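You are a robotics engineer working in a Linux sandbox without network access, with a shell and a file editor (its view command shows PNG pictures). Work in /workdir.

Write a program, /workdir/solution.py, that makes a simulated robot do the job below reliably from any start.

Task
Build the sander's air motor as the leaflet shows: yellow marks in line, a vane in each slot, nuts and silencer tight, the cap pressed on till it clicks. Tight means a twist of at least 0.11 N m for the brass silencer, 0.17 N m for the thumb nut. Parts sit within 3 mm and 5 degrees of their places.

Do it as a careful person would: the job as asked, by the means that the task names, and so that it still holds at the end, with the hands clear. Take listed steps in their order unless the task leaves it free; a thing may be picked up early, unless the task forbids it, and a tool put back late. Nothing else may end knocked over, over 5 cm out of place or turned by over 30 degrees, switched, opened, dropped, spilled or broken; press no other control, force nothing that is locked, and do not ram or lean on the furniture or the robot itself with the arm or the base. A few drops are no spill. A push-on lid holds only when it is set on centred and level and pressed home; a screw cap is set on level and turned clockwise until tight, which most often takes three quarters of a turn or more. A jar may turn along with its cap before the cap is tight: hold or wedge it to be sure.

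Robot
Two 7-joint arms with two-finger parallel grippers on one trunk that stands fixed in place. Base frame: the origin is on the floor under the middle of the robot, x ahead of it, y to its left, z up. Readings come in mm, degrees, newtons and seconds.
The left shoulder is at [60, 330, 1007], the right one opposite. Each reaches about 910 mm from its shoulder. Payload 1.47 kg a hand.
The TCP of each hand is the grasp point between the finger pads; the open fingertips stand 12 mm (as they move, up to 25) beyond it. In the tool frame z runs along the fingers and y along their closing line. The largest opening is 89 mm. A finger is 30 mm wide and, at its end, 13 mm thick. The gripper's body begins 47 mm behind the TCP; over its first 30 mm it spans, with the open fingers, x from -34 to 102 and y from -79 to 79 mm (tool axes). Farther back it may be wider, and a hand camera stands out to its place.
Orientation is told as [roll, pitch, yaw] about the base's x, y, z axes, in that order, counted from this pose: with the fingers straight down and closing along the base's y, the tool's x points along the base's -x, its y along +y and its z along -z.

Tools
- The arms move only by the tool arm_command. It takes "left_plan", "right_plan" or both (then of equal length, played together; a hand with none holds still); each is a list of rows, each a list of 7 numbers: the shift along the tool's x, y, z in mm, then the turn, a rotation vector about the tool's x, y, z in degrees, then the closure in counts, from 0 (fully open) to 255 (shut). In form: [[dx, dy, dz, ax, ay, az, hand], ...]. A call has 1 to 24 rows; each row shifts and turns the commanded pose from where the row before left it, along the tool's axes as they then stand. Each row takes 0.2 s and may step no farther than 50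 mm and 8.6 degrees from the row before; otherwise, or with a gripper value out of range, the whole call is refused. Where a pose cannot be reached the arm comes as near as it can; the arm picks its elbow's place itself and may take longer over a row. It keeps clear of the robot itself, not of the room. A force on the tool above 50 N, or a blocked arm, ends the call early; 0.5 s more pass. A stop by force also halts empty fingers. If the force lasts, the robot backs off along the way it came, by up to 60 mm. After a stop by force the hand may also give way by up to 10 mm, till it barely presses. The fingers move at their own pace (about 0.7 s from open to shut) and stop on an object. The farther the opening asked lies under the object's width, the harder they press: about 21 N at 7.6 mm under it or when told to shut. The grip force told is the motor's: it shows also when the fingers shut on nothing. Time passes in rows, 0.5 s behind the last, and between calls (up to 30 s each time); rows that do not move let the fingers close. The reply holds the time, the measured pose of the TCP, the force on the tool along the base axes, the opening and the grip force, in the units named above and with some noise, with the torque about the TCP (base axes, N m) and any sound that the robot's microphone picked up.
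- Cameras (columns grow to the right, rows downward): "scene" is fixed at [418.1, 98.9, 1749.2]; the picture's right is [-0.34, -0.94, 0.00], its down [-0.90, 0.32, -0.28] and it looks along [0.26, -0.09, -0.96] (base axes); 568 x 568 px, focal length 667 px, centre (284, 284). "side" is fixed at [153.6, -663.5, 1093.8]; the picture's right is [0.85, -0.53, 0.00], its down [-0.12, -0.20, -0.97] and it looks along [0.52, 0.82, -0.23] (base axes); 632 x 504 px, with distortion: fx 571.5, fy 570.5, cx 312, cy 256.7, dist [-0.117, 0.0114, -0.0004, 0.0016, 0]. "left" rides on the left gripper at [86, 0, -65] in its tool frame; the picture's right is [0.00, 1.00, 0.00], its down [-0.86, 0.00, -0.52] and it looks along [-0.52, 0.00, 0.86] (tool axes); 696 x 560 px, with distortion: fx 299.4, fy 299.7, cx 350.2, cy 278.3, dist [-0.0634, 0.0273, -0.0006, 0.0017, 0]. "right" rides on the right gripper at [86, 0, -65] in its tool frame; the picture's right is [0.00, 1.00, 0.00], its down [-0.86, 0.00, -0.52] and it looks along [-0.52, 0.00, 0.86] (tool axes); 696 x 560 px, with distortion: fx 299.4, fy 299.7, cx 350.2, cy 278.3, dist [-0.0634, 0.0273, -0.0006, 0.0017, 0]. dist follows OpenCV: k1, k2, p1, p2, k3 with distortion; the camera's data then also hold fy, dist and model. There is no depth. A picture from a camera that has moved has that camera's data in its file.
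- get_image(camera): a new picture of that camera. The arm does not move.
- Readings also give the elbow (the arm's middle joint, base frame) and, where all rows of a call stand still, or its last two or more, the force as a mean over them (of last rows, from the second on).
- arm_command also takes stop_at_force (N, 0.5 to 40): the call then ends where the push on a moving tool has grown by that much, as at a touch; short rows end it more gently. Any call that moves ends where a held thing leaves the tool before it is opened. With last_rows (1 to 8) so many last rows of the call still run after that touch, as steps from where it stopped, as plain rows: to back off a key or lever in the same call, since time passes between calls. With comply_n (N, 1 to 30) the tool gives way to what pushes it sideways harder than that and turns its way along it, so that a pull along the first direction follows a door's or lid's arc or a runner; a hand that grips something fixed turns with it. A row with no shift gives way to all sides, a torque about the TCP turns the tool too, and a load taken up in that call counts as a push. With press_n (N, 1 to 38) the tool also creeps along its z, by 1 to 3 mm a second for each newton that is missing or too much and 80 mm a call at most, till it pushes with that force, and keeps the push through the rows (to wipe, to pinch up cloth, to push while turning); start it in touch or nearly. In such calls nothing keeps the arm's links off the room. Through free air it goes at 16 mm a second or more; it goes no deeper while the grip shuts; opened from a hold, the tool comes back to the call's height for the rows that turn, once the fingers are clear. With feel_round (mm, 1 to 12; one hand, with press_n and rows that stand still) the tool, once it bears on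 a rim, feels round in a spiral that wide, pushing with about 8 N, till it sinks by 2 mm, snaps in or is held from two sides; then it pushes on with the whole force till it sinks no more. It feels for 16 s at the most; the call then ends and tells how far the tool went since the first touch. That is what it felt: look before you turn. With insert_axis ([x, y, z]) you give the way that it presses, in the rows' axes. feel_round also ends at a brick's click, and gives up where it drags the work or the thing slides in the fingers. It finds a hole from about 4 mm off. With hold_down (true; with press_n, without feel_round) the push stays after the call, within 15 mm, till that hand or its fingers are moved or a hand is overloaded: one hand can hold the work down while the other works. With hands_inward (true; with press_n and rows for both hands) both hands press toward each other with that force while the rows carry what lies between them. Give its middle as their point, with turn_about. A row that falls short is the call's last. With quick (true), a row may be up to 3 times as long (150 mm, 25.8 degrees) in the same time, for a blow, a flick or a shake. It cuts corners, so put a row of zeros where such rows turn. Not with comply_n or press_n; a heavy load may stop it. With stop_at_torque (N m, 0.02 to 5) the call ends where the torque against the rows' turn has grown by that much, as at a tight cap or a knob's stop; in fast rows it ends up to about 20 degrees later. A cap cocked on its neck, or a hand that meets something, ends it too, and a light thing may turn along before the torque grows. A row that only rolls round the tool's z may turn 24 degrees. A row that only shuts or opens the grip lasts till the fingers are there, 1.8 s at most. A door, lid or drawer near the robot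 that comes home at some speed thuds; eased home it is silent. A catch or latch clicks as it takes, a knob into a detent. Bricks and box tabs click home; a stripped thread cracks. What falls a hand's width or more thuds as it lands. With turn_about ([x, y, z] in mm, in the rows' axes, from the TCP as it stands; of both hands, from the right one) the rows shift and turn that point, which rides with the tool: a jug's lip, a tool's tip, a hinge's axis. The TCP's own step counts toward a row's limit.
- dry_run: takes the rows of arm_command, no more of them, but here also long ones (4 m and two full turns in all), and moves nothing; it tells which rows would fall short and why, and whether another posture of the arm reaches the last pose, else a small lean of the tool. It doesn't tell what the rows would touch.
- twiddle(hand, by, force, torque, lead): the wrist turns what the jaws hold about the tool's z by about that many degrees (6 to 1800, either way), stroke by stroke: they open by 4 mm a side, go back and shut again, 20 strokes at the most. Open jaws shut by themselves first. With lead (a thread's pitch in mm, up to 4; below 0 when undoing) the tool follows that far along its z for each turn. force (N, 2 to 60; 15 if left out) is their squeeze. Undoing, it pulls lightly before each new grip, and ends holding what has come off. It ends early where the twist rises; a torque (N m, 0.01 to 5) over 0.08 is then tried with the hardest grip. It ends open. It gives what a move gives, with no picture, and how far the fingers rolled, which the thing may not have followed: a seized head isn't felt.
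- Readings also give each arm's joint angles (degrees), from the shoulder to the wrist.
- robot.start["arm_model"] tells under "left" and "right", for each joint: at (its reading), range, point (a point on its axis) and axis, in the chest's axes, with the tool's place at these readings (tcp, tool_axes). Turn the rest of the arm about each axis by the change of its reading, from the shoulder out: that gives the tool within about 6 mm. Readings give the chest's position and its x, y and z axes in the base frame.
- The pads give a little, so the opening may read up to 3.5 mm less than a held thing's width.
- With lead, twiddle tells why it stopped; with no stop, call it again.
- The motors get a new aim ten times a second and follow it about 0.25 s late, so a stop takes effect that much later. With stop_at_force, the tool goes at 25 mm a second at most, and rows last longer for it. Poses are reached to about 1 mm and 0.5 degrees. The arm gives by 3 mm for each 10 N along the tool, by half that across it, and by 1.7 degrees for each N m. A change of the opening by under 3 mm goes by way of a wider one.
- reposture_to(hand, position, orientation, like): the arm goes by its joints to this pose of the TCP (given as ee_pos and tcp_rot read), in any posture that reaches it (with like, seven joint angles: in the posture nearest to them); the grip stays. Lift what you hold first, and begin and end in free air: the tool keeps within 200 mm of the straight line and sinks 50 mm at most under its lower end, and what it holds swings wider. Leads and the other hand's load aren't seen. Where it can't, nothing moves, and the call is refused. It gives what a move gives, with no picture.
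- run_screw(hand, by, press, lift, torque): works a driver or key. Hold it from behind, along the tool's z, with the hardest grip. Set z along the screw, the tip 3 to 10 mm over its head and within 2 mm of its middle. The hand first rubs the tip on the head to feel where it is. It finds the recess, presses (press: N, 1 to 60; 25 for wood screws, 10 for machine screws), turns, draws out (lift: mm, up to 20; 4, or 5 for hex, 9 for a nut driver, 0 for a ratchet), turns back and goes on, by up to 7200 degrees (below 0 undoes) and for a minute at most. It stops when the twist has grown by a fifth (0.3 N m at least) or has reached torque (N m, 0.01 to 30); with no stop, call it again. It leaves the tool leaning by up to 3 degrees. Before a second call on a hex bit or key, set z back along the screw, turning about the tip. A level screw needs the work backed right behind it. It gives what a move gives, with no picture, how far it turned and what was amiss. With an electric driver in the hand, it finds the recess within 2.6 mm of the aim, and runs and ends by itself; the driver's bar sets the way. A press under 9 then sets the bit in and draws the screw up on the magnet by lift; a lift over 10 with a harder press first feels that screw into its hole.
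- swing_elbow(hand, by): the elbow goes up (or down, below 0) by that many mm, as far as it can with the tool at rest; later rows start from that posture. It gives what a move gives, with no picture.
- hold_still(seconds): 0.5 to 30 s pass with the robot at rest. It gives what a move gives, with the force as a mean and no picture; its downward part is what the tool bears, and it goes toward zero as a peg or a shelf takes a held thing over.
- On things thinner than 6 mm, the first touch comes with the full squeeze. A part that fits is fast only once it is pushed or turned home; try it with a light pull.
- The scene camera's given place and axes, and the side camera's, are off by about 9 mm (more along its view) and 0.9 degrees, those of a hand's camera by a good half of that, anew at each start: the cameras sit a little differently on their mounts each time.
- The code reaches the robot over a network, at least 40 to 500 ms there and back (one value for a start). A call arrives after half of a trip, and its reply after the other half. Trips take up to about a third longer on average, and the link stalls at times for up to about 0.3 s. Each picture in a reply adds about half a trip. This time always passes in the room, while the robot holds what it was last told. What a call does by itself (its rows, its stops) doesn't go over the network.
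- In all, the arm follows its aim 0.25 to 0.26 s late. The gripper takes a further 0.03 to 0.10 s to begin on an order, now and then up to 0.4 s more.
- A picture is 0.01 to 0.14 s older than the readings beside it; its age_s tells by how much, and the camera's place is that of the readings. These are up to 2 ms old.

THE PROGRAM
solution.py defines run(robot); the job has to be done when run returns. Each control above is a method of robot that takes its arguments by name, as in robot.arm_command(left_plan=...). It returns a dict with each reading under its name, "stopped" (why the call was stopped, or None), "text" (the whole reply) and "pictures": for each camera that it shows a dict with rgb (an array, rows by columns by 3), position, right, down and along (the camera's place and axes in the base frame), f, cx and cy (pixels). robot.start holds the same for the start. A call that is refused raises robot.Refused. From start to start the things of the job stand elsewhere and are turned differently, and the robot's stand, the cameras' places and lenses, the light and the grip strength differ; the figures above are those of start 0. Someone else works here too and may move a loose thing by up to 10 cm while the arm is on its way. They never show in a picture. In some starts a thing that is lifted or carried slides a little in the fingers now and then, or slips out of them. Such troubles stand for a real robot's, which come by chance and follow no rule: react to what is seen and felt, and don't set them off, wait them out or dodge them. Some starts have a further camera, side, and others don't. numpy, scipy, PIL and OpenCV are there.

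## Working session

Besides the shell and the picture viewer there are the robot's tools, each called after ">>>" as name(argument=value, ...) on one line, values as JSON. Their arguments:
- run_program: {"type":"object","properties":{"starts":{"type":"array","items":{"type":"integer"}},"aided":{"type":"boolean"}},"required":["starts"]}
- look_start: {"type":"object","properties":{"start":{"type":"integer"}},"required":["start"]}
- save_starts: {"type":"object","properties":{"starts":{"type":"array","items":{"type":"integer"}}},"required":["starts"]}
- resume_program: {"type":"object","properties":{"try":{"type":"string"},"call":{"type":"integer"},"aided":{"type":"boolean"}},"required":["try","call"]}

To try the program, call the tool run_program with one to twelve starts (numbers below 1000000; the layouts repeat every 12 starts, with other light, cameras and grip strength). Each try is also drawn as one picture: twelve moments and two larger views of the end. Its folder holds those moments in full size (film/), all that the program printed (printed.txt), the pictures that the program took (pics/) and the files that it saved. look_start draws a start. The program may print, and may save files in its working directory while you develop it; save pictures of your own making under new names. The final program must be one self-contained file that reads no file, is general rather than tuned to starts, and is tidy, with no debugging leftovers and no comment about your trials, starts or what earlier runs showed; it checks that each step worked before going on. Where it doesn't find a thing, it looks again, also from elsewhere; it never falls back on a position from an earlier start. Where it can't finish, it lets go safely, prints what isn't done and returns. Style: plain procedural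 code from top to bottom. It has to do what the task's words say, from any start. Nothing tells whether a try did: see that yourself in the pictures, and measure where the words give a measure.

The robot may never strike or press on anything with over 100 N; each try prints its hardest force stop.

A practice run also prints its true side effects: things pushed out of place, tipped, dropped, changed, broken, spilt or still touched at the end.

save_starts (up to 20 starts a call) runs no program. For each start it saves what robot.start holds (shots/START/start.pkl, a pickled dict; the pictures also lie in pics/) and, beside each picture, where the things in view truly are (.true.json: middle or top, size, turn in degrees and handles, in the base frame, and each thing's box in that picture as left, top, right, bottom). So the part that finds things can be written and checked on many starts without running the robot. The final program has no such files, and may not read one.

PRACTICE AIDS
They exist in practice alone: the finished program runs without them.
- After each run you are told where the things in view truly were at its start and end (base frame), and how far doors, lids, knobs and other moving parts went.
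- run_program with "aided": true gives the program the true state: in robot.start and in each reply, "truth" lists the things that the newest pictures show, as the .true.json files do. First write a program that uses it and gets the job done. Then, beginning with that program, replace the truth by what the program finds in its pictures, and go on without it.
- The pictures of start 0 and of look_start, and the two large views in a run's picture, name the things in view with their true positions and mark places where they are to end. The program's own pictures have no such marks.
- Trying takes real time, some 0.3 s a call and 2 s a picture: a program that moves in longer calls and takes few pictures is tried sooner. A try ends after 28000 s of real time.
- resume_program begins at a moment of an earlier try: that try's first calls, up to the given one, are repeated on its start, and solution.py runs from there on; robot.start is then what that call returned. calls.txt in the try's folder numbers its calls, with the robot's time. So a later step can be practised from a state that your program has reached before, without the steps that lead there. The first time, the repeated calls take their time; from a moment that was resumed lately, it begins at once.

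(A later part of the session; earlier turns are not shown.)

```bash
cd /workdir; cat src/f_handle.py
```

```text
# ---------------------------------------------------------------- taking and placing

def spun(frame, period=15):
    return [frame @ upright((0, 0, 0), yaw) for yaw in range(0, 360, period)]


def sight(plan):
    """Goes over an upright part and measures where it stands. Gives the plan anew for that place, or None."""
    hand, name = plan["hand"], plan["name"]
    travel(hand, raised(state["things"][name] @ plan["grip"], 40), min(89, GRIPS[kind_of(name)][0] + 30))
    part, share = measure(look(hand), kind_of(name), state["things"][name])
    show(f"  {name} seen {share:.2f} off {gap(part, state['things'][name]):.1f}", part)  # dbg
    if share < SEEN:
        miss(name)
    state["things"][name] = part
    return best_grasp(hand, name, *plan["targets"])


def grasp(plan):
    """Takes a part as planned and lifts it. The fingertips feel for what a flat part lies on."""
    hand, name, width, grip = plan["hand"], plan["name"], plan["width"], plan["grip"]
    kind, part = kind_of(name), state["things"][name]
    goal = part @ grip
    print(f"  grasp {name} {hand} w {width} cost {plan['cost']:.0f} lean {180 - tilt_of(goal):.0f} droop {droop(hand, goal):.2f} roll {roll(hand, goal):.0f} -> lean {180 - tilt_of(plan['target'] @ grip):.0f} droop {droop(hand, plan['target'] @ grip):.2f} roll {roll(hand, plan['target'] @ grip):.0f} tilt {tilt_of(plan['target']):.0f} at", plan['target'][:3, 3].round())  # dbg
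    travel(hand, raised(goal, 24), width + plan["gape"])
    flat = carry(goal, hand_points(width))[:, 2].min() < lowest(kind, part) + 1 and not stands(part)
    descend(hand, raised(goal, -2.5 * flat), 1.5 if flat else 4, 3 if flat else 6)
    if tool(hand)[2, 3] > goal[2, 3] + 2.5 or not arrived(hand, goal):
        print("  touched on the way down", tool(hand)[2, 3] - goal[2, 3], force(hand))  # dbg
        lift(hand, 30)
        miss(name)
    print("  down", tool(hand)[:3, 3] - goal[:3, 3], force(hand), state["reading"][hand + "_joint angles"])  # dbg
    set_fingers(hand, 0)
    in_hand = inverse(tool(hand)) @ part
    in_hand[1, 3] = inverse(grip)[1, 3]
    if kind == "vane" and stands(part):
        in_hand[:3, :3] = inverse(grip)[:3, :3]
    state["held"][hand] = {"name": name, "width": width, "pose": in_hand, "origin": part}
    if not holding(hand):
        print("  not held", opening(hand))  # dbg
        del state["held"][hand]
        set_fingers(hand, max(width, opening(hand)) + plan["gape"])
        lift(hand, 30)
        miss(name)
    state["taken"].add(name)
    del state["things"][name]
    lift(hand, 30)
    check_hold(hand)


def release(hand):
    """Opens the fingers and draws them up. Gives the name of the part that they held."""
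    look(hand)  # dbg
    held = state["held"].pop(hand)
    set_fingers(hand, held["width"] + 8)
    lift(hand, 30)
    return held["name"]


def feel_in(hand, width=3):
    """Feels round with the held part, which rests on something, till it sinks or is held from two sides."""
    down = [float(part) for part in -tool(hand)[2, :3]]
    follow(hand, [state["aim"][hand]] * 3, press_n=8, feel_round=width, insert_axis=down)
    told(state["reading"])  # dbg


def set_down(hand, place, hover, into_block=False):
    """Lowers the held part onto the bench or into its block, and lets go of it."""
    goal = place @ inverse(state["held"][hand]["pose"])
    travel(hand, raised(goal, hover))
    descend(hand, raised(goal, -3), 1.5, 3)
    if into_block and tool(hand)[2, 3] > goal[2, 3] + 8 and holding(hand):
        feel_in(hand, 5)
        descend(hand, raised(state["aim"][hand], goal[2, 3] - state["aim"][hand][2, 3]), 1.5, 3)
    print("  set down", tool(hand)[:3, 3] - goal[:3, 3], force(hand), state["reading"][hand + "_joint angles"])  # dbg
    lift(hand, 0.8)
    name = release(hand)
    if into_block or stands(place) and name not in state["strayed"]:
        state["taken"].discard(name)
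        state["things"][name] = place
    else:
        mislay(name, place)


def put_back(hand):
    """Frees a hand after a mishap: what it still holds goes back to where it came from."""
    held = state["held"][hand]
    set_fingers(hand, 0)
    if opening(hand) < 1:
        mislay(state["held"].pop(hand)["name"], tool(hand))
        return
    look(hand)  # dbg
    held["width"] = opening(hand)
    set_down(hand, held["origin"], 45, kind_of(held["name"]) in STANDS_IN and held["name"] not in state["strayed"])


def fetch(kind, places, entry, hands=HANDS):
    """Takes a part of a kind and brings it over one of some places of the housing's frame, higher
    than its entry height. A part that cannot go there as it lies is first set down in a better
    way; strays come first. Gives the hand and that place."""
    targets = state["things"]["housing"] @ np.array(places)
    for _ in range(6):
        find(kind)
        plan = None
        for names in ([name for name in loose(kind) if name in state["strayed"]], loose(kind)):
            plan = (plan or easiest(best_grasp(hand, name, targets, 0) for name in names for hand in hands)
                    or easiest(best_grasp(hand, name, *resting_places(hand, name, hands)) for name in names for hand in HANDS))
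        if not plan:
            miss(loose(kind)[0])
        hand = plan["hand"]
        park(OTHER[hand])
        if stands(state["things"][plan["name"]]):
            plan = sight(plan)
            if not plan:
                continue
        grasp(plan)
        if plan["targets"][0] is targets:
            place = inverse(state["things"]["housing"]) @ plan["target"]
            travel(hand, raised(state["housing"][hand] @ place @ inverse(state["held"][hand]["pose"]), entry + 10))
            look(hand)  # dbg
            return hand, place
        set_down(hand, plan["target"], 15)
    raise Mishap(f"the {kind} could not be set upright")


NUDGES = [(0, 0), (0, 0), (0, 0.7), (0, -0.7), (0.8, 0), (-0.8, 0), (0, 0), (0.7, 1.2), (-0.7, -1.2), (-0.7, 1.2), (0.7, -1.2)]


def lower(hand, seat, entry, end, enough, limit=7.0):
    """Lowers the held part from above its entry height to its end height, or till it rests lower
    than enough. Wherever it lands on an edge it tries a little aside, and at last it feels round."""
    in_hand = state["held"][hand]["pose"]
    height = entry + 7
    for nudge in NUDGES + [None]:
        if nudge:
            goal = seat @ pose((*nudge, 0)) @ inverse(in_hand)
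            move(hand, raised(goal, height + 2.5))
        else:
            feel_in(hand, 5)
            goal[:2, 3] = state["aim"][hand][:2, 3]
        touched = holding(hand) and descend(hand, raised(goal, end), limit / 3, limit)
        height = (tool(hand) @ in_hand)[2, 3] - seat[2, 3]
        show(f"  lower {nudge} {touched} F {force(hand)}", inverse(seat) @ tool(hand) @ in_hand)  # dbg
        if height < enough or not holding(hand):
            return
    raise Mishap(f"the {kind_of(state['held'][hand]['name'])} does not go in")


def press(place, newtons=0, hands=HANDS):
    """Touches a spot of the housing's frame with shut fingertips, and presses on it if asked.
    Gives the height over that spot at which it was felt in the end."""
    options = []
    for hand in hands:
        aim = state["aim"][hand]
        point = carry(state["housing"][hand], place) + (0, 0, fingertip(0))
        frames = np.array([hand_pose(point, yaw) for yaw in yaw_and_lean(aim)[0] + np.arange(0, 360, 15)])
        costs = (strain(hand, frames) + 0.05 * roll_between(hand, frames, aim) + 0.1 * gap(frames, aim)
                 + 10 * np.maximum(0, 7 - clearance(raised(frames, 7), 0)))
        options.append((costs.min(), hand, frames[costs.argmin()]))
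    _, hand, goal = min(options, key=lambda option: option[0])
    park(OTHER[hand])
    travel(hand, raised(goal, 14), 0)
    touched = descend(hand, raised(goal, -5), 2, 4)
    print("  touch", hand, tool(hand)[2, 3] - goal[2, 3], force(hand))  # dbg
    if touched and newtons:
        follow(hand, [state["aim"][hand]] * 10, press_n=newtons)
        print("  pressed", tool(hand)[2, 3] - goal[2, 3], force(hand), state["heard"][-8:])  # dbg
    height = tool(hand)[2, 3] - goal[2, 3]
    move(hand, raised(goal, 35), 10)
    return height


def views_of(place):
    """Views of a spot of the housing's frame, each with the housing's pose for it: first by the
    hand that is there, then from all sides."""
    point = state["things"]["housing"] @ place
    hand = min(HANDS, key=lambda h: gap(state["aim"][h], point))
    yield look(hand), state["housing"][hand]
    for view in look_round(point[:3, 3]):
        yield view, state["housing"][view["hand"]]


def check_seat(name, place):
    """Makes sure by eye that a part sits at its place in the housing's frame. Gives its pose there."""
    kind = kind_of(name)
    state["things"][name] = state["things"]["housing"] @ place
    for view, housing in views_of(place):
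        found, share = measure(view, kind, housing @ place, 2)
        show(f"  {kind} seated {share:.2f}", inverse(housing @ place) @ found)  # dbg
        if share > 0.35 and gap(found, housing @ place) < 2.5:
            return inverse(housing) @ found
    mislay(name, state["things"][name])
    raise Mishap(f"the {kind} does not sit at its place")


def slot(angle, radius=14.2, z=14.5):
    """A vane's pose over the rotor's slot at an angle, in the housing's frame."""
    return upright((0, 0, z), angle) @ pose((radius, 0, 0))


def count_vanes(expected):
    """Looks which slots of the rotor are empty. Tells whether as many as expected hold a vane."""
    fill = np.zeros(5)
    for view, housing in views_of(pose()):
        rotor, share = measure(view, "slots", housing @ upright((0, 0, ROTOR_Z), state["rotor yaw"]), 1)
        if share < SEEN:
            continue
        state["rotor yaw"] = yaw_of(inverse(housing) @ rotor)
        angles = state["rotor yaw"] + 72 * np.arange(5)
        tops = np.array([carry(housing @ slot(angle, 0, 31), np.linspace((11, 0, 0), (18, 0, 0), 8)) for angle in angles])
        fill = np.maximum(fill, materials(colours(view, pixels(view, tops)))["brown"].mean(1))
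        print("  slots", round(share, 2), angles.round() % 360, fill)  # dbg
        state["empty slots"] = np.flatnonzero(fill < 0.4)
        taken = [name for name in state["taken"] if kind_of(name) == "vane"]
        for name, angle in zip(taken, angles[fill >= 0.4]):
            state["things"][name] = state["things"]["housing"] @ slot(angle, z=0.3)
        if len(state["empty slots"]) == 5 - expected:
            return True
    return False


# ---------------------------------------------------------------- turning things tight

def reach_round(foot, height, width, yaw=None):
    """Sets the open fingers of the better hand upright round a part that stands at a spot of the
    housing's frame, with their tips at a height over its foot. Gives the hand."""
    goals = {}
    for hand in HANDS:
        point = carry(state["housing"][hand], foot) + (0, 0, height + fingertip(width))
        ahead = bearing_of(hand, pose(point)) - 45 if yaw is None else yaw_of(state["housing"][hand]) + yaw
        goals[hand] = hand_pose(point, ahead)
    hand = min(HANDS, key=lambda h: stretch(h, goals[h]))
    park(OTHER[hand])
    travel(hand, raised(goals[hand], 25), width + 10)
    if descend(hand, goals[hand], 3, 5):
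        lift(hand, 30)
        raise Mishap("the fingers do not get round the part")
    return hand


def stroke(hand, width, angle, pitch):
    """Grips, turns clockwise, opens and turns back. Tells whether the twist rose on the way;
    the hand then stays where that happened."""
    count = int(np.ceil(abs(angle) / 24))
    step = angle / count
    ask_opening(hand, width - 8)
    shut = state["closure"][hand]
    ask_opening(hand, width + 8)
    wide = state["closure"][hand]
    rows = ([[0, 0, 0, 0, 0, 0, shut]] + [[0, 0, pitch * step / 360, 0, 0, step, shut]] * count
            + [[0, 0, 0, 0, 0, 0, wide]] + [[0, 0, 0, 0, 0, -step, wide]] * count)
    stopped = command("arm_command", **{hand + "_plan": rows}, stop_at_torque=0.1)["stopped"]
    if stopped:
        print("  stroke", stopped)  # dbg
        resume_aim(hand)
    else:
        state["aim"][hand] = raised(state["aim"][hand], -pitch * angle / 360)
    return bool(stopped)


def twist(hand, angle):
    """Rolls the hand clockwise by a small angle and gives the torque that then resists it."""
    rows = [[0, 0, 0, 0, 0, turn, state["closure"][hand]] for turn in (angle, 0, 0)]
    command("arm_command", **{hand + "_plan": rows})
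    state["aim"][hand] = state["aim"][hand] @ upright((0, 0, 0), angle)
    return state["reading"][hand + "_wrist_torque"][2]
```

```bash
cd /workdir; cat src/g_steps.py
```

```text
# ---------------------------------------------------------------- the steps

def find_housing():
    """The housing's rough pose, and the overhead view that shows it."""
    for hand in HANDS:
        park(hand)
    view = look("scene")
    score, guess = spot(view, "housing")[0]
    show(f"housing {score:.2f}", guess)  # dbg
    if score < GOOD_SCORE["housing"]:
        raise Mishap("the housing is not to be seen")
    return raised(guess, HOUSING_HEIGHT), view


def get_ready():
    guess, view = find_housing()
    for hand in ("right", "left"):
        calibrate(hand, guess)
    housing = state["things"]["housing"] = state["housing"]["left"]
    state["bench"] = np.mean([state["housing"][hand][2, 3] for hand in HANDS]) - HOUSING_HEIGHT
    rough = search(view, "housing", guess, shifts(guess, 4, 1.0, range(-2, 3)))
    shown, _ = fit([view], "housing", rough, (15, 15, 25, 1, 1, 2), reaches=(4, 3, 2, 1.5, 1.5))
    state["mount error"]["scene"] = inverse(view["eye"]) @ housing @ inverse(shown) @ view["eye"]
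    survey(next(overviews()), LOOSE)


def fit_bearing(height):
    hand, place = fetch("bearing", spun(pose((0, 0, height + 7.8))), 2)
    place = raised(place, -7.8)
    lower(hand, state["housing"][hand] @ place, 10, 6.8, 8.3)
    name = release(hand)
    felt = press((0, 0, height + 10), 15)
    check_seat(name, place)
    if abs(felt) > 2.5:
        raise Trouble("the bearing does not go home")


def fit_rotor():
    hand, place = fetch("rotor", spun(pose((0, 0, ROTOR_Z))), 22)
    lower(hand, state["housing"][hand] @ place, 22, -3, 9)
    state["rotor yaw"] = yaw_of(check_seat(release(hand), place))


def fit_cylinder():
    hand, place = fetch("cylinder", [pose()], 52)
    lower(hand, state["housing"][hand] @ place, 52, -3, 12)
    check_seat(release(hand), place)
    if not count_vanes(0):
        raise Trouble("the rotor's slots cannot be made out")


def fit_vane():
    """A vane goes in where the bore is a little wider than it needs. It then swings the rotor on,
    which brings the next slot there, and is let go where the bore keeps it deep in its slot."""
    empty = state["empty slots"]
    angle = ((state["rotor yaw"] + 72 * empty - 165) % 360).min() + 165
    hand, place = fetch("vane", spun(slot(angle), 180), 17.5, ["right"])
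    facing, housing = inverse(slot(angle)) @ place, state["housing"][hand]
    rotor, share = measure(look(hand), "slots", housing @ upright((0, 0, ROTOR_Z), angle), 1)
    show(f"  rotor {share:.2f} for {angle:.1f}", inverse(housing) @ rotor)  # dbg
    if share > SEEN:
        angle += wrap(yaw_of(inverse(housing) @ rotor) - angle, 72)
        housing = upright(np.r_[(rotor[:2, 3] + housing[:2, 3]) / 2, housing[2, 3]], yaw_of(housing))
    lower(hand, housing @ slot(angle) @ facing, 17.5, 0, 7, 4)
    if holding(hand):
        grip = facing @ inverse(state["held"][hand]["pose"])
        follow(hand, [housing @ slot(*at) @ grip for at in np.linspace((angle, 14.2), (156, 13.4), 12)[1:]])
        print("  swung", force(hand))  # dbg
    name = release(hand)
    if not count_vanes(6 - len(empty)):
        mislay(name, housing)
        raise Mishap("the vane is not in its slot")


def settle_vanes():
    """Turns the rotor by its shaft, so that the narrow side of the bore pushes the first vanes home again."""
    hand = reach_round((0, 0, ROTOR_Z), 59, 12)
    stroke(hand, 12, 144, 0)
    set_fingers(hand, 20)
    lift(hand, 30)
    if not count_vanes(5):
        raise Trouble("not every slot holds a vane")


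def fit_plate():
    hand, place = fetch("plate", spun(pose((0, 0, PLATE_Z)), 180), 19)
    lower(hand, state["housing"][hand] @ place, 19, -3, 10)
    check_seat(release(hand), place)


def set_on_thread(kind, feet, entry):
    """Sets a nut or the silencer on one of some threads, given by where its foot is to end."""
    hand, place = fetch(kind, [frame for foot in feet for frame in spun(pose(foot) @ pose((0, 0, 4)))], entry - 4)
    place = raised(place, -4)
    lower(hand, state["housing"][hand] @ place, entry, 0, entry + 8, 4)
    if holding(hand):
        feel_in(hand)
        show("  felt", inverse(state["housing"][hand] @ place) @ tool(hand) @ state["held"][hand]["pose"])  # dbg
    check_seat(release(hand), raised(place, THREAD_START))


def set_nut():
    seated = [state["things"][name] for name in state["taken"] if kind_of(name) == "nut"]
    free = [y for y in STUD_Y if all(gap(nut, state["things"]["housing"] @ pose((0, y, 0))) > 10 for nut in seated)]
    set_on_thread("nut", [(0, y, NUT_Z) for y in free], 12)


def tighten_nut(y):
    """Quick strokes run the nut nearly down; the last turn and the twist are done with the hardest grip."""
    width, height = GRIPS["nut"][0], THREAD_START
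    for _ in range(3):
        hand = reach_round((0, y, NUT_Z + max(0, height)), 8.5, width)
        for _ in range(max(1, int((height - 1) / NUT_PITCH * 360 / 264))):
            if stroke(hand, width, 264, NUT_PITCH):
                set_fingers(hand, 0)
                for _ in range(3):
                    twist(hand, -24)
                set_fingers(hand, width + 8)
                break
        for _ in range(3):
            stopped = command("twiddle", hand=hand, by=720, lead=NUT_PITCH, torque=NUT_TORQUE)["stopped"] or ""
            told(state["reading"])  # dbg
            resume_aim(hand)
            if stopped:
                break
        set_fingers(hand, width + 8)
        lift(hand, 30)
        height = press((0, y, NUT_Z + 18))
        if "torque" in stopped and abs(height) < 2:
            return
    raise Trouble("the nut does not get tight")


def fit_cap():
    hand, place = fetch("cap", spun(pose((0, 0, CAP_Z + 1))), 6)
    state["heard"] = ""
    lower(hand, state["housing"][hand] @ place, 6, -2, 1.5, 5)
    check_seat(release(hand), place)
    for newtons in (15, 25, 35):
        press((0, 0, CAP_Z + 14.7), newtons)
        if "snap" in state["heard"] or "click" in state["heard"]:
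            return
    raise Trouble("the cap did not click")


def set_silencer():
    set_on_thread("silencer", [(0, PORT_Y, SILENCER_Z)], 10)


def tighten_silencer():
    """Quarter turns keep the pads on the silencer's flats; the last one goes in small steps, by feel."""
    width, height = GRIPS["silencer"][0], THREAD_START
    for _ in range(3):
        hand = reach_round((0, PORT_Y, SILENCER_Z + max(0, height)), 10, width, -45)
        first_yaw, torque = yaw_and_lean(state["aim"][hand])[0], 0
        for _ in range(int(height / SILENCER_PITCH * 4) + 4):
            if stroke(hand, width, 90, SILENCER_PITCH):
                break
        for _ in range(4):
            set_fingers(hand, 0)
            while torque < SILENCER_TORQUE and wrap(first_yaw - yaw_and_lean(state["aim"][hand])[0]) < 92:
                torque = twist(hand, 4)
                print("  twist", torque, opening(hand), force(hand))  # dbg
            set_fingers(hand, width + 8)
            if torque >= SILENCER_TORQUE:
                break
            move(hand, state["aim"][hand] @ upright((0, 0, 0), -90))
        lift(hand, 45)
        height = press((0, PORT_Y, SILENCER_Z + 42))
        if torque >= SILENCER_TORQUE and abs(height) < 2:
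            return
    raise Trouble("the silencer does not get tight")


STEPS = [
    ("finding the housing", get_ready),
    ("lower bearing", fit_bearing, -10),
    ("rotor", fit_rotor),
    ("cylinder", fit_cylinder),
    *[(f"vane {k + 1}", fit_vane) for k in range(5)],
    ("settling the vanes", settle_vanes),
    ("end plate", fit_plate),
    ("upper bearing", fit_bearing, PLATE_Z + 5),
    *[(f"nut {k + 1}", set_nut) for k in range(2)],
    *[(f"tightening nut {k + 1}", tighten_nut, y) for k, y in enumerate(STUD_Y)],
    ("cap", fit_cap),
    ("silencer", set_silencer),
    ("tightening the silencer", tighten_silencer),
]


def persist(title, step, *arguments):
    """Does a step, and after a mishap frees the hands and begins it anew."""
    for attempt in range(1, ATTEMPTS + 1):
        try:
            for hand in list(state["held"]):
                put_back(hand)
            return step(*arguments)
        except Mishap as mishap:
            if attempt == ATTEMPTS:
                raise
            print(f"{title}: {mishap}; trying again")
            for hand in HANDS:
                resume_aim(hand)


def clear_hands():
    for hand in HANDS:
        park(hand)


def run(robot):
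    begin(robot)
    for done, step in enumerate(STEPS):
        try:
            persist(*step)
        except Trouble as trouble:
            print(f"Stopped: {trouble}. Not done: {', '.join(title for title, *_ in STEPS[done:])}.")
            break
    else:
        print("The air motor is built.")
    try:
        persist("clearing the hands", clear_hands)
    except Trouble as trouble:
        print(f"The hands are not clear: {trouble}.")
```

```bash
cd /workdir; sed -n 1,62p src/e_grasp.py; cat dev/mk.sh dev/build.sh dev/case.py dev/off.py dev/sum.sh dev/ed.py; cat dev/full.py
```

```text
# ---------------------------------------------------------------- choosing a grasp

# For each upright part: its width between the pads, the height on it that the pads reach down to,
# and the lowest that a fingertip's corner may come.
GRIPS = {
    "bearing": (32.0, 4.0, 2.0), "rotor": (40.0, 33.0, 27.0), "cylinder": (58.7, 12.0, 6.0),
    "vane": (3.6, 22.0, 18.0), "plate": (58.7, 2.5, 1.8), "nut": (24.4, 7.5, 3.0),
    "cap": (44.8, 4.0, 2.5), "silencer": (22.5, 10.5, 9.5),
}

# For each part that lies anyhow: the widths that it can be pinched at, each with its heights on
# the part and with the directions across it.
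ANY_WAY = np.c_[circle(1), np.zeros(24)]
PINCHES = {
    "bearing": [(32.0, [5], ANY_WAY)], "rotor": [(40.0, [38], ANY_WAY)], "nut": [(24.4, [12.5], ANY_WAY)],
    "cap": [(44.8, [6], ANY_WAY)], "silencer": [(22.5, [13], ANY_WAY)],
    "cylinder": [(58.7, [16], ANY_WAY[::12])], "plate": [(58.7, [5], ANY_WAY[::12])],
    "vane": [(11.8, [7, 24], ANY_WAY[::12]), (3.6, [7, 24], ANY_WAY[6::12]), (31.2, [15.6], [(0, 0, 1), (0, 0, -1)])],
}

# The room that upright things take: centre, half sizes of a core, rounding round it, and height.
BULK = {
    "bearing": [((0, 0), (0, 0), 16, 10)], "nut": [((0, 0), (0, 0), 12.5, 18)], "cap": [((0, 0), (0, 0), 22.5, 14)],
    "rotor": [((0, 0), (0, 0), 20, 53.5), ((0, 0), (0, 0), 6, 68)],
    "silencer": [((0, 0), (0, 0), 12, 18), ((0, 0), (0, 0), 9, 42)],
    "vane": [((0, 0), (6, 2), 0, 31)],
    "cylinder": [((0, 0), (0, 0), 29.5, 32), ((0, 0), (0, 22), 20, 32), ((0, 0), (0, 45), 10, 32)],
    "plate": [((0, 0), (0, 0), 29.5, 10), ((0, 0), (0, 22), 20, 10), ((0, 0), (0, 45), 10, 10),
              ((0, 0), (0, 0), 19.5, 15)],
    "vane block": [((0, 0), (24, 100), 0, 20)], "rotor block": [((0, 0), (32, 60), 0, 32)],
    "housing": [((0, -26), (34, 86), 0, 0), ((0, -26), (49.5, 107.5), 0, -27)]
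               + [((0, y), (0, 0), 3, STUD_TOP) for y in STUD_Y]
               + [((x, y - 26), (0, 0), 4.5, -23) for x in (-41, 41) for y in (-99, 99)],
}


def stands(frame):
    return tilt_of(frame) < 8


def distance_to_things(points, without=None):
    """How far points are from the nearest thing on the bench, up to 99."""
    least = np.full(points.shape[:-1], 99.0)
    for name, frame in state["things"].items():
        if name == without or np.linalg.norm(points[..., ::16, :2] - frame[:2, 3], axis=-1).min() > 180:
            continue
        pieces = BULK[kind_of(name)]
        if not stands(frame):
            body = carry(frame, np.vstack(SOLIDS[kind_of(name)]))
            frame = pose(body.mean(0))
            pieces = [((0, 0), np.ptp(body, axis=0)[:2] / 2, 0, body[:, 2].max() - frame[2, 3])]
        local = carry(inverse(frame), points)
        for centre, half, rounding, top in pieces:
            beside = np.linalg.norm(np.maximum(abs(local[..., :2] - centre) - half, 0), axis=-1) - rounding
            least = np.minimum(least, np.maximum(beside, local[..., 2] - top))
    return least


def clearance(frames, width, without=None):
    """For each of some hand poses, its least distance from the bench, the things on it and
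#!/bin/bash
# mk.sh [resume pickle] [list of step numbers] [chaos dict]
cd /workdir && (cat src/[a-y]_*.py dev/wrap.py; echo "RESUME, ONLY, CHAOS = '$1', ${2:-None}, ${3:-dict()}"; cat dev/full.py) > solution.py && python3 -m py_compile solution.py
#!/bin/bash
cd /workdir && cat src/[a-y]_*.py dev/wrap.py $1 > solution.py && python3 -m py_compile solution.py
exec(open('/workdir/dev/off.py').read())
import re
show=lambda *a:None
def case(d,name,k=0):
    """state as it was at the k-th examine of name; gives the three views"""
    d='/workdir/runs/'+d+'/'
    log=open(d+'log.txt').read(); m=list(re.finditer(r'examined '+name+r' tilt.*\] \[(.*?)\] \[(.*?)\]',log))
    at=m[k].start() if m else len(log)
    saved=re.findall(r'SAVED (\d+) call (\d+)',log[:at])[-1]; load(d+f'state_{saved[0]}.pkl')
    frame=pose(*[[float(x) for x in g.split()] for g in m[k].groups()]) if m else None
    vs=[view(p) for p in sorted(glob.glob(d+'v*.pkl')) if int(p[-8:-4])>int(saved[1])][:60]
    vs=[v for v in vs if name not in v['things'] and 'tool' in v and not v['held'] and v['opening']>80]
    if frame is not None: vs=[v for v in vs if gap(v['tool'],frame)<90]
    state['things']=dict(vs[0]['things'])
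    return vs[:3],frame
import glob,pickle,sys,time
exec(''.join(open(f).read() for f in sorted(glob.glob('/workdir/src/[a-y]_*.py'))))
np.set_printoptions(precision=2, suppress=True, linewidth=200)
def load(path): state.update(pickle.load(open(path,'rb'))[0])
def view(path):
    v=pickle.load(open(path,'rb')); v['image']=v['rgb']*v['gains']; return v
def crop(v,c,half,out=400,gamma=.7,kinds=()):
    u,w=pixels(v,np.array(c,float)); h=half*v['f']/np.linalg.norm(np.array(c)-v['eye'][:3,3]); s=out/(2*h)
    M=np.array([[-s,0,out/2+s*u],[0,-s,out/2+s*w]])
    im=cv2.warpAffine(v['rgb'],M,(out,out),flags=cv2.INTER_CUBIC)[...,::-1]; im=(255*(im/255.)**gamma).astype('u1').copy()
    for kind,T in kinds:
        m=match_edges(v,kind,T,1.5); P=pixels(v,carry(T,m[0]))
        for p,q,ok in zip(P,m[1],m[3]):
            cv2.circle(im,tuple((M@[*p,1]*16).astype(int)),16,(0,255,0) if ok and np.linalg.norm(p-q)<.8 else (255,0,255),-1,cv2.LINE_AA,4)
    return im
def pads(v): return carry(v['tool'],(0,0,25))
def tile(ims,n,path='/workdir/view/a.png'):
    ims=list(ims)
    while len(ims)%n: ims.append(np.zeros_like(ims[0]))
    cv2.imwrite(path,np.vstack([np.hstack(ims[i:i+n]) for i in range(0,len(ims),n)]))
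#!/bin/bash
for d in "$@"; do echo "--- $d $(tail -1 $d/printed.txt | cut -c1-100)"; grep -E "CHAOS|trying again|fell short|touched on|not held|examined|Stopped|unwind|RADII|grasp.*cost [0-9]{2,} .*tilt [1-9]|not clear" $d/log.txt | sed -E 's/; trying again//; s/\] \[.*//; s/ +/ /g' | cut -c1-130; done
def sub(path, old, new, count=1):
    path='/workdir/src/'+path; s=open(path).read(); assert old in s, (path, old); open(path,'w').write(s.replace(old,new,count))
def between(path, start, end, new):
    path='/workdir/src/'+path; s=open(path).read(); a=s.index(start); b=s.index(end,a+1) if end else len(s); open(path,'w').write(s[:a]+new+s[b:])
import traceback
_begin, _persist, _run, _follow = begin, persist, run, follow
ALL = list(STEPS)
def begin(robot):
    global STEPS
    _begin(robot) if not RESUME else restore(robot, RESUME)
    STEPS = [s for k, s in enumerate(ALL) if (k >= state.get('next', 0)) and (k in ONLY if ONLY else True)]
    _log['rng'] = np.random.default_rng(int(abs(state['reading']['left_ee_pos'][0]) * 10)); _log['chaos'] = dict(CHAOS)
    if 'by' in CHAOS:
        x = robot.start['truth'] if 'truth' in robot.start else []
        x = [t for t in x if t['name'] == 'ball bearing'][0]['centre'][:2]
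        n = int(np.argmin([np.hypot(x[0] - a, x[1] - b) for a, b in [(556,184),(539,158),(536,222),(612,144),(613,201),(529,196),(529,166),(708,193),(565,102),(573,177),(609,208),(585,155)]]))
        _log['chaos'] = {k: 1 for k in CHAOS['by'].get(n, '').split()}; _log['rng'] = np.random.default_rng(n + 100 * CHAOS.get('seed', 0))
def persist(title, step, *a):
    print('==', title)
    try:
        _persist(title, step, *a)
    except Trouble as e:
        _print('FAILED', title, repr(e)); print(traceback.format_exc()); look('scene'); raise
    k = [s[0] for s in ALL].index(title) + 1 if title in [s[0] for s in ALL] else 99
    state['next'] = k; save(str(k))
    if k == len(ALL): _print('ALL DONE')
    if title in ('settling the vanes', 'vane 5'): print('  RADII', radii(look(min(HANDS, key=lambda h: gap(state['aim'][h], state['things']['housing'])))))
def follow(hand, poses, **o):
    held = state['held'].get(hand)
    if held and not o and len(poses) > 8 and _log['chaos'].get(kind_of(held['name']), 0) > 0 and held['name'] not in state['strayed']:
        rng = _log['rng']; _log['chaos'][kind_of(held['name'])] -= 1
        k = rng.integers(3, max(4, len(poses) // 2)); _follow(hand, poses[:k])
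        at = state['aim'][hand]; ahead = np.radians(bearing_of(hand, at))
        lean = pose(turn=rng.choice([-1, 1]) * rng.uniform(35, 60) * np.array([np.cos(ahead), np.sin(ahead), 0]))
        tipped = raised(at, 25); tipped[:3, :3] = lean[:3, :3] @ at[:3, :3]
        _follow(hand, line(hand, at, tipped, 20)); print('  CHAOS drop', held['name'], at[:3, 3].round())
        set_fingers(hand, held['width'] + 25); ask_opening(hand, 0); _follow(hand, line(hand, state['aim'][hand], at, 20))
        return 'the held thing left the tool'
    return _follow(hand, poses, **o)
def run(robot):
    try:
        _run(robot)
    except Exception as e:
        print(traceback.format_exc()); _print('CRASH', repr(e))
def radii(v):
    H=state['housing'][v['hand']]
    rot,share=measure(v,'slots',H@upright((0,0,ROTOR_Z),156),1.5)
    out=[]
    yaw=yaw_of(inverse(H)@rot); yaw=156+wrap(yaw-156,72)
    for k in range(5):
        a=yaw-72*k
        rs=np.arange(4,29,.1); F=upright(np.r_[rot[:2,3],H[2,3]+31.3],yaw_of(H)+a)
        pts=np.array([[carry(F,(r,y,0)) for r in rs] for y in (-.6,0,.6)])
        c=colours(v,pixels(v,pts),cv2.INTER_CUBIC).mean(0); s=c[:,0]-c[:,2]
        top=np.percentile(s,80)
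        if top<35: continue
        on=np.flatnonzero(s>.62*top)
        out.append(f"{a%360:.0f}:{rs[on[-1]]-5.7:.1f}")
    return ' '.join(out)
```

```bash
cd /workdir; cat dev/wrap.py; ls runs | tail -30; nproc; free -g
```

```text
# ---- dev wrapper
import pickle, os, time as _time
np.set_printoptions(precision=2, suppress=True, linewidth=200)
_print = print
def print(*a, **k):
    if 'file' in k: return _print(*a, **k)
    with open('log.txt', 'a') as f: _print(*a, file=f)
_command, _look, _log = command, look, dict(n=0, t0=_time.time())
def command(name, **a):
    r = _command(name, **a); _log['n'] += 1
    if r.get('truth') is not None: _log['truth'] = r['truth']
    if 'time' in r:
        h = a.get('hand') or ('left' if 'left_plan' in a else 'right' if 'right_plan' in a else _log.get('h', 'left')); _log['h'] = h
        o = {k: v for k, v in a.items() if not k.endswith('plan')}
        extra = [k + ':' + str(v) for k, v in r.items() if not k.startswith(('left', 'right', 'chest')) and k not in ('text', 'time', 'pictures', 'truth', 'stopped')]
        with open('trace.txt', 'a') as f:
            print(_log['n'], r['time'], name[:7], h[0], len(a.get(h + '_plan', [])), o or '', r[h + '_ee_pos'], r[h + '_tcp_rot'], 'F', r[h + '_contact_force'], 'T', r[h + '_wrist_torque'], 'w', r[h + '_grip_width'], r[h + '_gripper_force'], 'J', [round(j) for j in r[h + '_joint angles']], (r['stopped'] or '')[:70], *[e for e in extra if not e.startswith('stopped in')], file=f)
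    return r
def look(camera):
    v = _look(camera)
    pickle.dump({k: x for k, x in v.items() if k != 'image'} | dict(gains=state['gains'][camera], truth=_log.get('truth'), held=state['held'].get(camera), things=dict(state['things']), bench=state['bench'], housing=dict(state['housing'])), open(f"v{_log['n']:04d}.pkl", 'wb'))
    if camera in state['held'] and _log.get('truth'):
        name, held = state['held'][camera]['name'], state['held'][camera]['pose']; k = kind_of(name)
        mid = carry(v['tool'] @ held, (0, 0, dict(bearing=5, rotor=34, cylinder=16, vane=15.7, plate=7.5, nut=9, cap=7, silencer=21)[k]))
        near = [t for t in _log['truth'] if t['name'].endswith(k)]
        if near:
            t = min(near, key=lambda t: np.linalg.norm(t['centre'] - mid))
            print('  TRUE', _log['n'], name, (t['centre'] - mid).round(1), 'tool', ((t['centre'] - mid) @ v['tool'][:3, :3]).round(1), 'tilt', t['tilt'], 'w', opening(camera))
    return v
def save(tag):
    pickle.dump(({k: v for k, v in state.items() if k != 'robot'}, _log['n']), open(f'state_{tag}.pkl', 'wb'))
    print('SAVED', tag, 'call', _log['n'], 'sim', state['reading']['time'], 'real', round(_time.time() - _log['t0']))
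def restore(robot, path):
    s, n = pickle.load(open(path, 'rb')); state.update(s); state['robot'] = robot; _log['n'] = n
    if 'time' in robot.start: state['reading'] = robot.start
def show(tag, T):
    print(tag, T[:3, 3].round(2), turn_of(T).round(1))
def start_up(robot, path):
    restore(robot, path); state.setdefault('taken', set()); state.setdefault('held', {})
def told(r):
    print('   |', ' | '.join(l for l in r['text'].split('\n') if not l.startswith(('left_', 'right_', 'chest', 'time')))[:260])
022_start9
023_start0
023_start10
023_start3
023_start7
024_start0
024_start1
024_start11
024_start14
024_start17
024_start2
024_start4
024_start7
024_start9
025_start4
026_start0
026_start3
026_start4
026_start6
026_start7
026_start9
027_start0
027_start1
027_start10
027_start3
027_start4
027_start6
027_start7
027_start8
027_start9
2
               total        used        free      shared  buff/cache   available
Mem:               3           0           3           0           0           3
Swap:              0           0           0
```

```bash
cd /workdir; grep -H RADII runs/02[4-7]_*/log.txt | cut -c6-140; cat dev/vr2.py; ls dev; cat dev/e*.py | grep -n "shaft\|144" | head
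```

```text
027_start0/log.txt:  RADII 157:13.4 85:14.7 13:15.8 301:17.2 229:15.3
027_start0/log.txt:  RADII 167:13.8 95:14.6 23:14.9 311:16.1 239:14.7
027_start1/log.txt:  RADII 156:13.6 84:15.1 12:15.7 300:16.3 228:15.2
027_start1/log.txt:  RADII 173:19.8 101:15.1 29:15.7 317:15.6 245:15.1
027_start10/log.txt:  RADII 156:13.6 84:14.6 12:15.8 300:17.5 228:15.2
027_start10/log.txt:  RADII 172:14.4 100:15.1 28:15.7 316:15.7 244:15.5
027_start6/log.txt:  RADII 157:13.5 85:15.1 13:16.0 301:17.0 229:15.5
027_start6/log.txt:  RADII 171:13.8 99:14.7 27:15.1 315:16.8 243:15.5
exec(open('/workdir/dev/off.py').read())
import re,os
def radii(v):
    H=v['housing'][v['hand']]
    rot,share=measure(v,'slots',H@upright((0,0,ROTOR_Z),156),1.5)
    out=[]
    yaw=yaw_of(inverse(H)@rot); yaw=156+wrap(yaw-156,72)
    for k in range(5):
        a=yaw-72*k
        rs=np.arange(4,29,.1); F=upright(np.r_[rot[:2,3],H[2,3]+31.3],yaw_of(H)+a)
        pts=np.array([[carry(F,(r,y,0)) for r in rs] for y in (-.6,0,.6)])
        c=colours(v,pixels(v,pts),cv2.INTER_CUBIC).mean(0); s=c[:,0]-c[:,2]
        top=np.percentile(s,80)
        if top<35: continue
        on=np.flatnonzero(s>.62*top)
        out.append((a%360,rs[on[0]],rs[on[-1]]))
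    return out,rot
if __name__=='__main__':
  ims=[]
  for d in sys.argv[1:]:
    calls=[int(m[1]) for m in re.finditer(r'SAVED (?:5|6|7|8|9) call (\d+)',open(d+'/log.txt').read())]
    line=[]
    for c in calls:
        v=view(d+f'/v{c:04d}.pkl'); state['bench']=v['bench']
        o,rot=radii(v); line.append(' '.join(f"{(a+b)/2:.1f}" for _,a,b in o))
    if calls: print(os.path.basename(d),' | '.join(line),'  widths',[round(b-a,1) for _,a,b in o]); ims.append(crop(v,carry(rot,(0,0,53)),30,300))
  tile(ims[:4],4)
Hleft.pkl
Hright.pkl
build.sh
case.py
e1.py
e2.py
e3.py
e4.py
e5.py
e6.py
e7.py
ed.py
fallen.py
fit0.py
fix0.pkl
fix1.pkl
full.py
lib0.py
mk.sh
mont.py
off.py
ortho.py
p1.py
q.py
sum.sh
t1.py
t2.py
t3.py
t4.py
t5.py
t6.py
t7.py
tr.py
vis.py
vr.py
vr2.py
wrap.py
223:    for angle,step in [(144,8),(144,8),(144,24),(144,24),(-144,8),(-144,24),(144,3),(144,3),(-144,3)]:
285:        for angle,step in [(144,8),(144,8),(144,24),(144,24),(-144,8),(-144,24),(144,3)]:
```

```bash
cd /workdir; sed -n 1,60p dev/e7.py | cut -c1-220; for d in runs/026_*; do echo $d; grep -E "^ *(R|turn|rad|[0-9-]+ [0-9]+ )" $d/log.txt | cut -c1-150 | tail -9; done
```

```text
import traceback
def radii(v):
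    H=state['housing'][v['hand']]
    rot,share=measure(v,'slots',H@upright((0,0,ROTOR_Z),156),1.5)
    out=[]
    yaw=yaw_of(inverse(H)@rot); yaw=156+wrap(yaw-156,72)
    for k in range(5):
        a=yaw-72*k
        rs=np.arange(4,29,.1); F=upright(np.r_[rot[:2,3],H[2,3]+31.3],yaw_of(H)+a)
        pts=np.array([[carry(F,(r,y,0)) for r in rs] for y in (-.6,0,.6)])
        c=colours(v,pixels(v,pts),cv2.INTER_CUBIC).mean(0); s=c[:,0]-c[:,2]
        top=np.percentile(s,80)
        if top<35: continue
        on=np.flatnonzero(s>.62*top)
        out.append(f"{a%360:.0f}:{rs[on[-1]]-5.7:.1f}")
    return ' '.join(out)
def fit_vane():
    empty = state["empty slots"]
    angle = ((state["rotor yaw"] + 72 * empty - 165) % 360).min() + 165
    Z=8.0 if V=='drop' else 14.5
    hand, place = fetch("vane", spun(slot(angle,z=Z), 180), 32-Z, ["right"])
    facing, housing = inverse(slot(angle,z=Z)) @ place, state["housing"][hand]
    rotor, share = measure(look(hand), "slots", housing @ upright((0, 0, ROTOR_Z), angle), 1)
    if share > SEEN:
        angle += wrap(yaw_of(inverse(housing) @ rotor) - angle, 72)
        housing = upright(np.r_[(rotor[:2, 3] + housing[:2, 3]) / 2, housing[2, 3]], yaw_of(housing))
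    lower(hand, housing @ slot(angle,z=Z) @ facing, 32-Z, 0, 7, 4)
    if holding(hand):
        grip = facing @ inverse(state["held"][hand]["pose"])
        if V=='drop': follow(hand,[housing@slot(angle,13.0,Z)@grip]*2)
        elif V=='fast':
            rows=[]
            for at in np.linspace((angle, 14.2), (156, 13.4), 5)[1:]:
                f=housing @ slot(*at) @ grip; st=inverse(state['aim'][hand])@f; state['aim'][hand]=f
                rows.append([*map(float,st[:3,3]),*map(float,turn_of(st)),255])
            command('arm_command',right_plan=rows,quick=True)
        else: follow(hand, [housing @ slot(*at) @ grip for at in np.linspace((angle, 14.2), (156, 13.4), 49)[1:]])
    name = release(hand)
    if not count_vanes(6 - len(empty)):
        mislay(name, housing)
        raise Mishap("the vane is not in its slot")
    _print(V,radii(look(hand)))
_grip_pose=grip_pose
def grip_pose(kind,yaw,tilt): return _grip_pose(kind,yaw,1 if kind=='vane' and V=='drop' else tilt)
def run(robot):
    global V
    x=[t for t in robot.start['truth'] if t['name']=='ball bearing'][0]['centre'][0]
    V={556:'drop',613:'drop',708:'fast',573:'slow'}.get(int(x),'fast' if int(x)%2 else 'slow')
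    if V=='drop': GRIPS['vane']=(3.6,25.5,24.)
    begin(robot)
    try:
        for s in STEPS[:4]+[('vane',fit_vane)]*5: persist(*s)
        hand='right'; eye=state['aim'][hand].copy()
        top=carry(state['housing'][hand],(0,0,37+fingertip(12)))
        for angle,step in [(144,8),(144,8),(144,24),(144,24),(-144,8),(-144,24),(144,3)]:
            goal=hand_pose(top,bearing_of(hand,pose(top))-180+angle/2)
            travel(hand,raised(goal,20),24); descend(hand,goal,4,5); ask_opening(hand,9); follow(hand,[goal]*3)
            n=int(abs(angle)/step); rows=[[0,0,0,0,0,angle/n,state['closure'][hand]]]*n
            for k in range(0,n,24): command('arm_command',right_plan=rows[k:k+24])
            resume_aim(hand); set_fingers(hand,24); lift(hand,20); travel(hand,eye,12)
runs/026_start0
runs/026_start3
runs/026_start4
runs/026_start6
runs/026_start7
runs/026_start9
```

```bash
cd /workdir; sed -n 60,70p dev/e7.py | cut -c1-220; for d in runs/026_*; do echo $d; cat $d/printed.txt | cut -c1-110 | tail -9; done
```

```text
            resume_aim(hand); set_fingers(hand,24); lift(hand,20); travel(hand,eye,12)
            _print(angle,step,radii(look(hand)))
    except Exception as e:
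        _print(repr(e)); print(traceback.format_exc())
runs/026_start0
drop 212:13.9
Mishap('the vane could not be set upright')
runs/026_start3
slow 156:13.3 84:14.4 12:15.3 300:15.7
slow 157:13.3 85:14.5 13:15.4 301:16.8 229:15.2
144 8 154:13.6 82:15.1 10:15.1 298:14.8 226:14.6
144 8 151:14.6 79:16.0 7:15.8 295:14.5 223:14.1
144 24 149:14.7 77:16.0 5:15.6 293:14.5 221:14.1
144 24 148:14.5 76:16.2 4:16.0 292:13.9 220:14.3
-144 8 151:13.9 79:15.0 7:15.8 295:14.7 223:14.5
-144 24 153:13.9 81:14.8 9:15.6 297:14.7 225:14.4
144 3 151:14.3 79:15.9 7:15.6 295:13.7 223:14.1
runs/026_start4
drop 
Mishap('the vane could not be set upright')
runs/026_start6
fast 156:14.0 84:14.5 12:15.6 300:16.5
fast 156:13.6 84:15.4 12:15.7 300:16.4 228:15.4
144 8 154:14.5 82:16.0 10:15.9 298:15.3 226:15.0
144 8 151:14.3 79:15.7 7:15.5 295:15.2 223:15.0
144 24 150:13.1 78:15.6 6:15.0 294:14.3 222:13.7
144 24 149:13.6 77:16.0 5:15.4 293:15.2 221:14.2
-144 8 150:13.7 78:15.6 6:15.2 294:15.8 222:14.4
-144 24 151:13.3 79:15.0 7:14.3 295:14.1 223:13.7
144 3 148:14.1 76:15.9 4:15.0 292:14.1 220:14.1
runs/026_start7
fast 157:13.5 85:14.4 13:16.0 301:16.6
fast 156:14.1 84:15.1 12:15.7 300:16.7 228:15.3
144 8 154:14.4 82:15.6 10:15.7 298:15.7 226:13.9
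144 8 153:14.0 81:15.1 9:15.8 297:15.9 225:13.9
144 24 150:14.3 78:15.1 6:16.2 294:15.0 222:13.7
144 24 149:13.8 77:14.1 5:15.3 293:15.2 221:14.0
-144 8 152:13.3 80:13.9 8:15.5 296:15.8 224:13.9
-144 24 153:13.2 81:13.9 9:15.3 297:15.9 225:14.3
144 3 151:14.2 79:14.7 7:15.2 295:14.7 223:13.7
runs/026_start9
slow 158:13.3 86:14.8 14:15.2 302:16.6
slow 157:13.4 85:14.5 13:15.7 301:16.6 229:15.4
144 8 155:13.4 83:14.6 11:15.7 299:15.2 227:15.2
144 8 153:13.4 81:14.5 9:15.8 297:15.4 225:14.5
144 24 152:13.5 80:15.5 8:15.9 296:14.5 224:14.1
144 24 151:13.7 79:15.5 7:16.0 295:14.3 223:14.1
-144 8 154:13.9 82:14.6 10:16.2 298:15.3 226:14.3
-144 24 156:14.0 84:14.4 12:16.0 300:15.0 228:14.3
144 3 156:14.2 84:14.9 12:15.7 300:14.0 228:13.8
```

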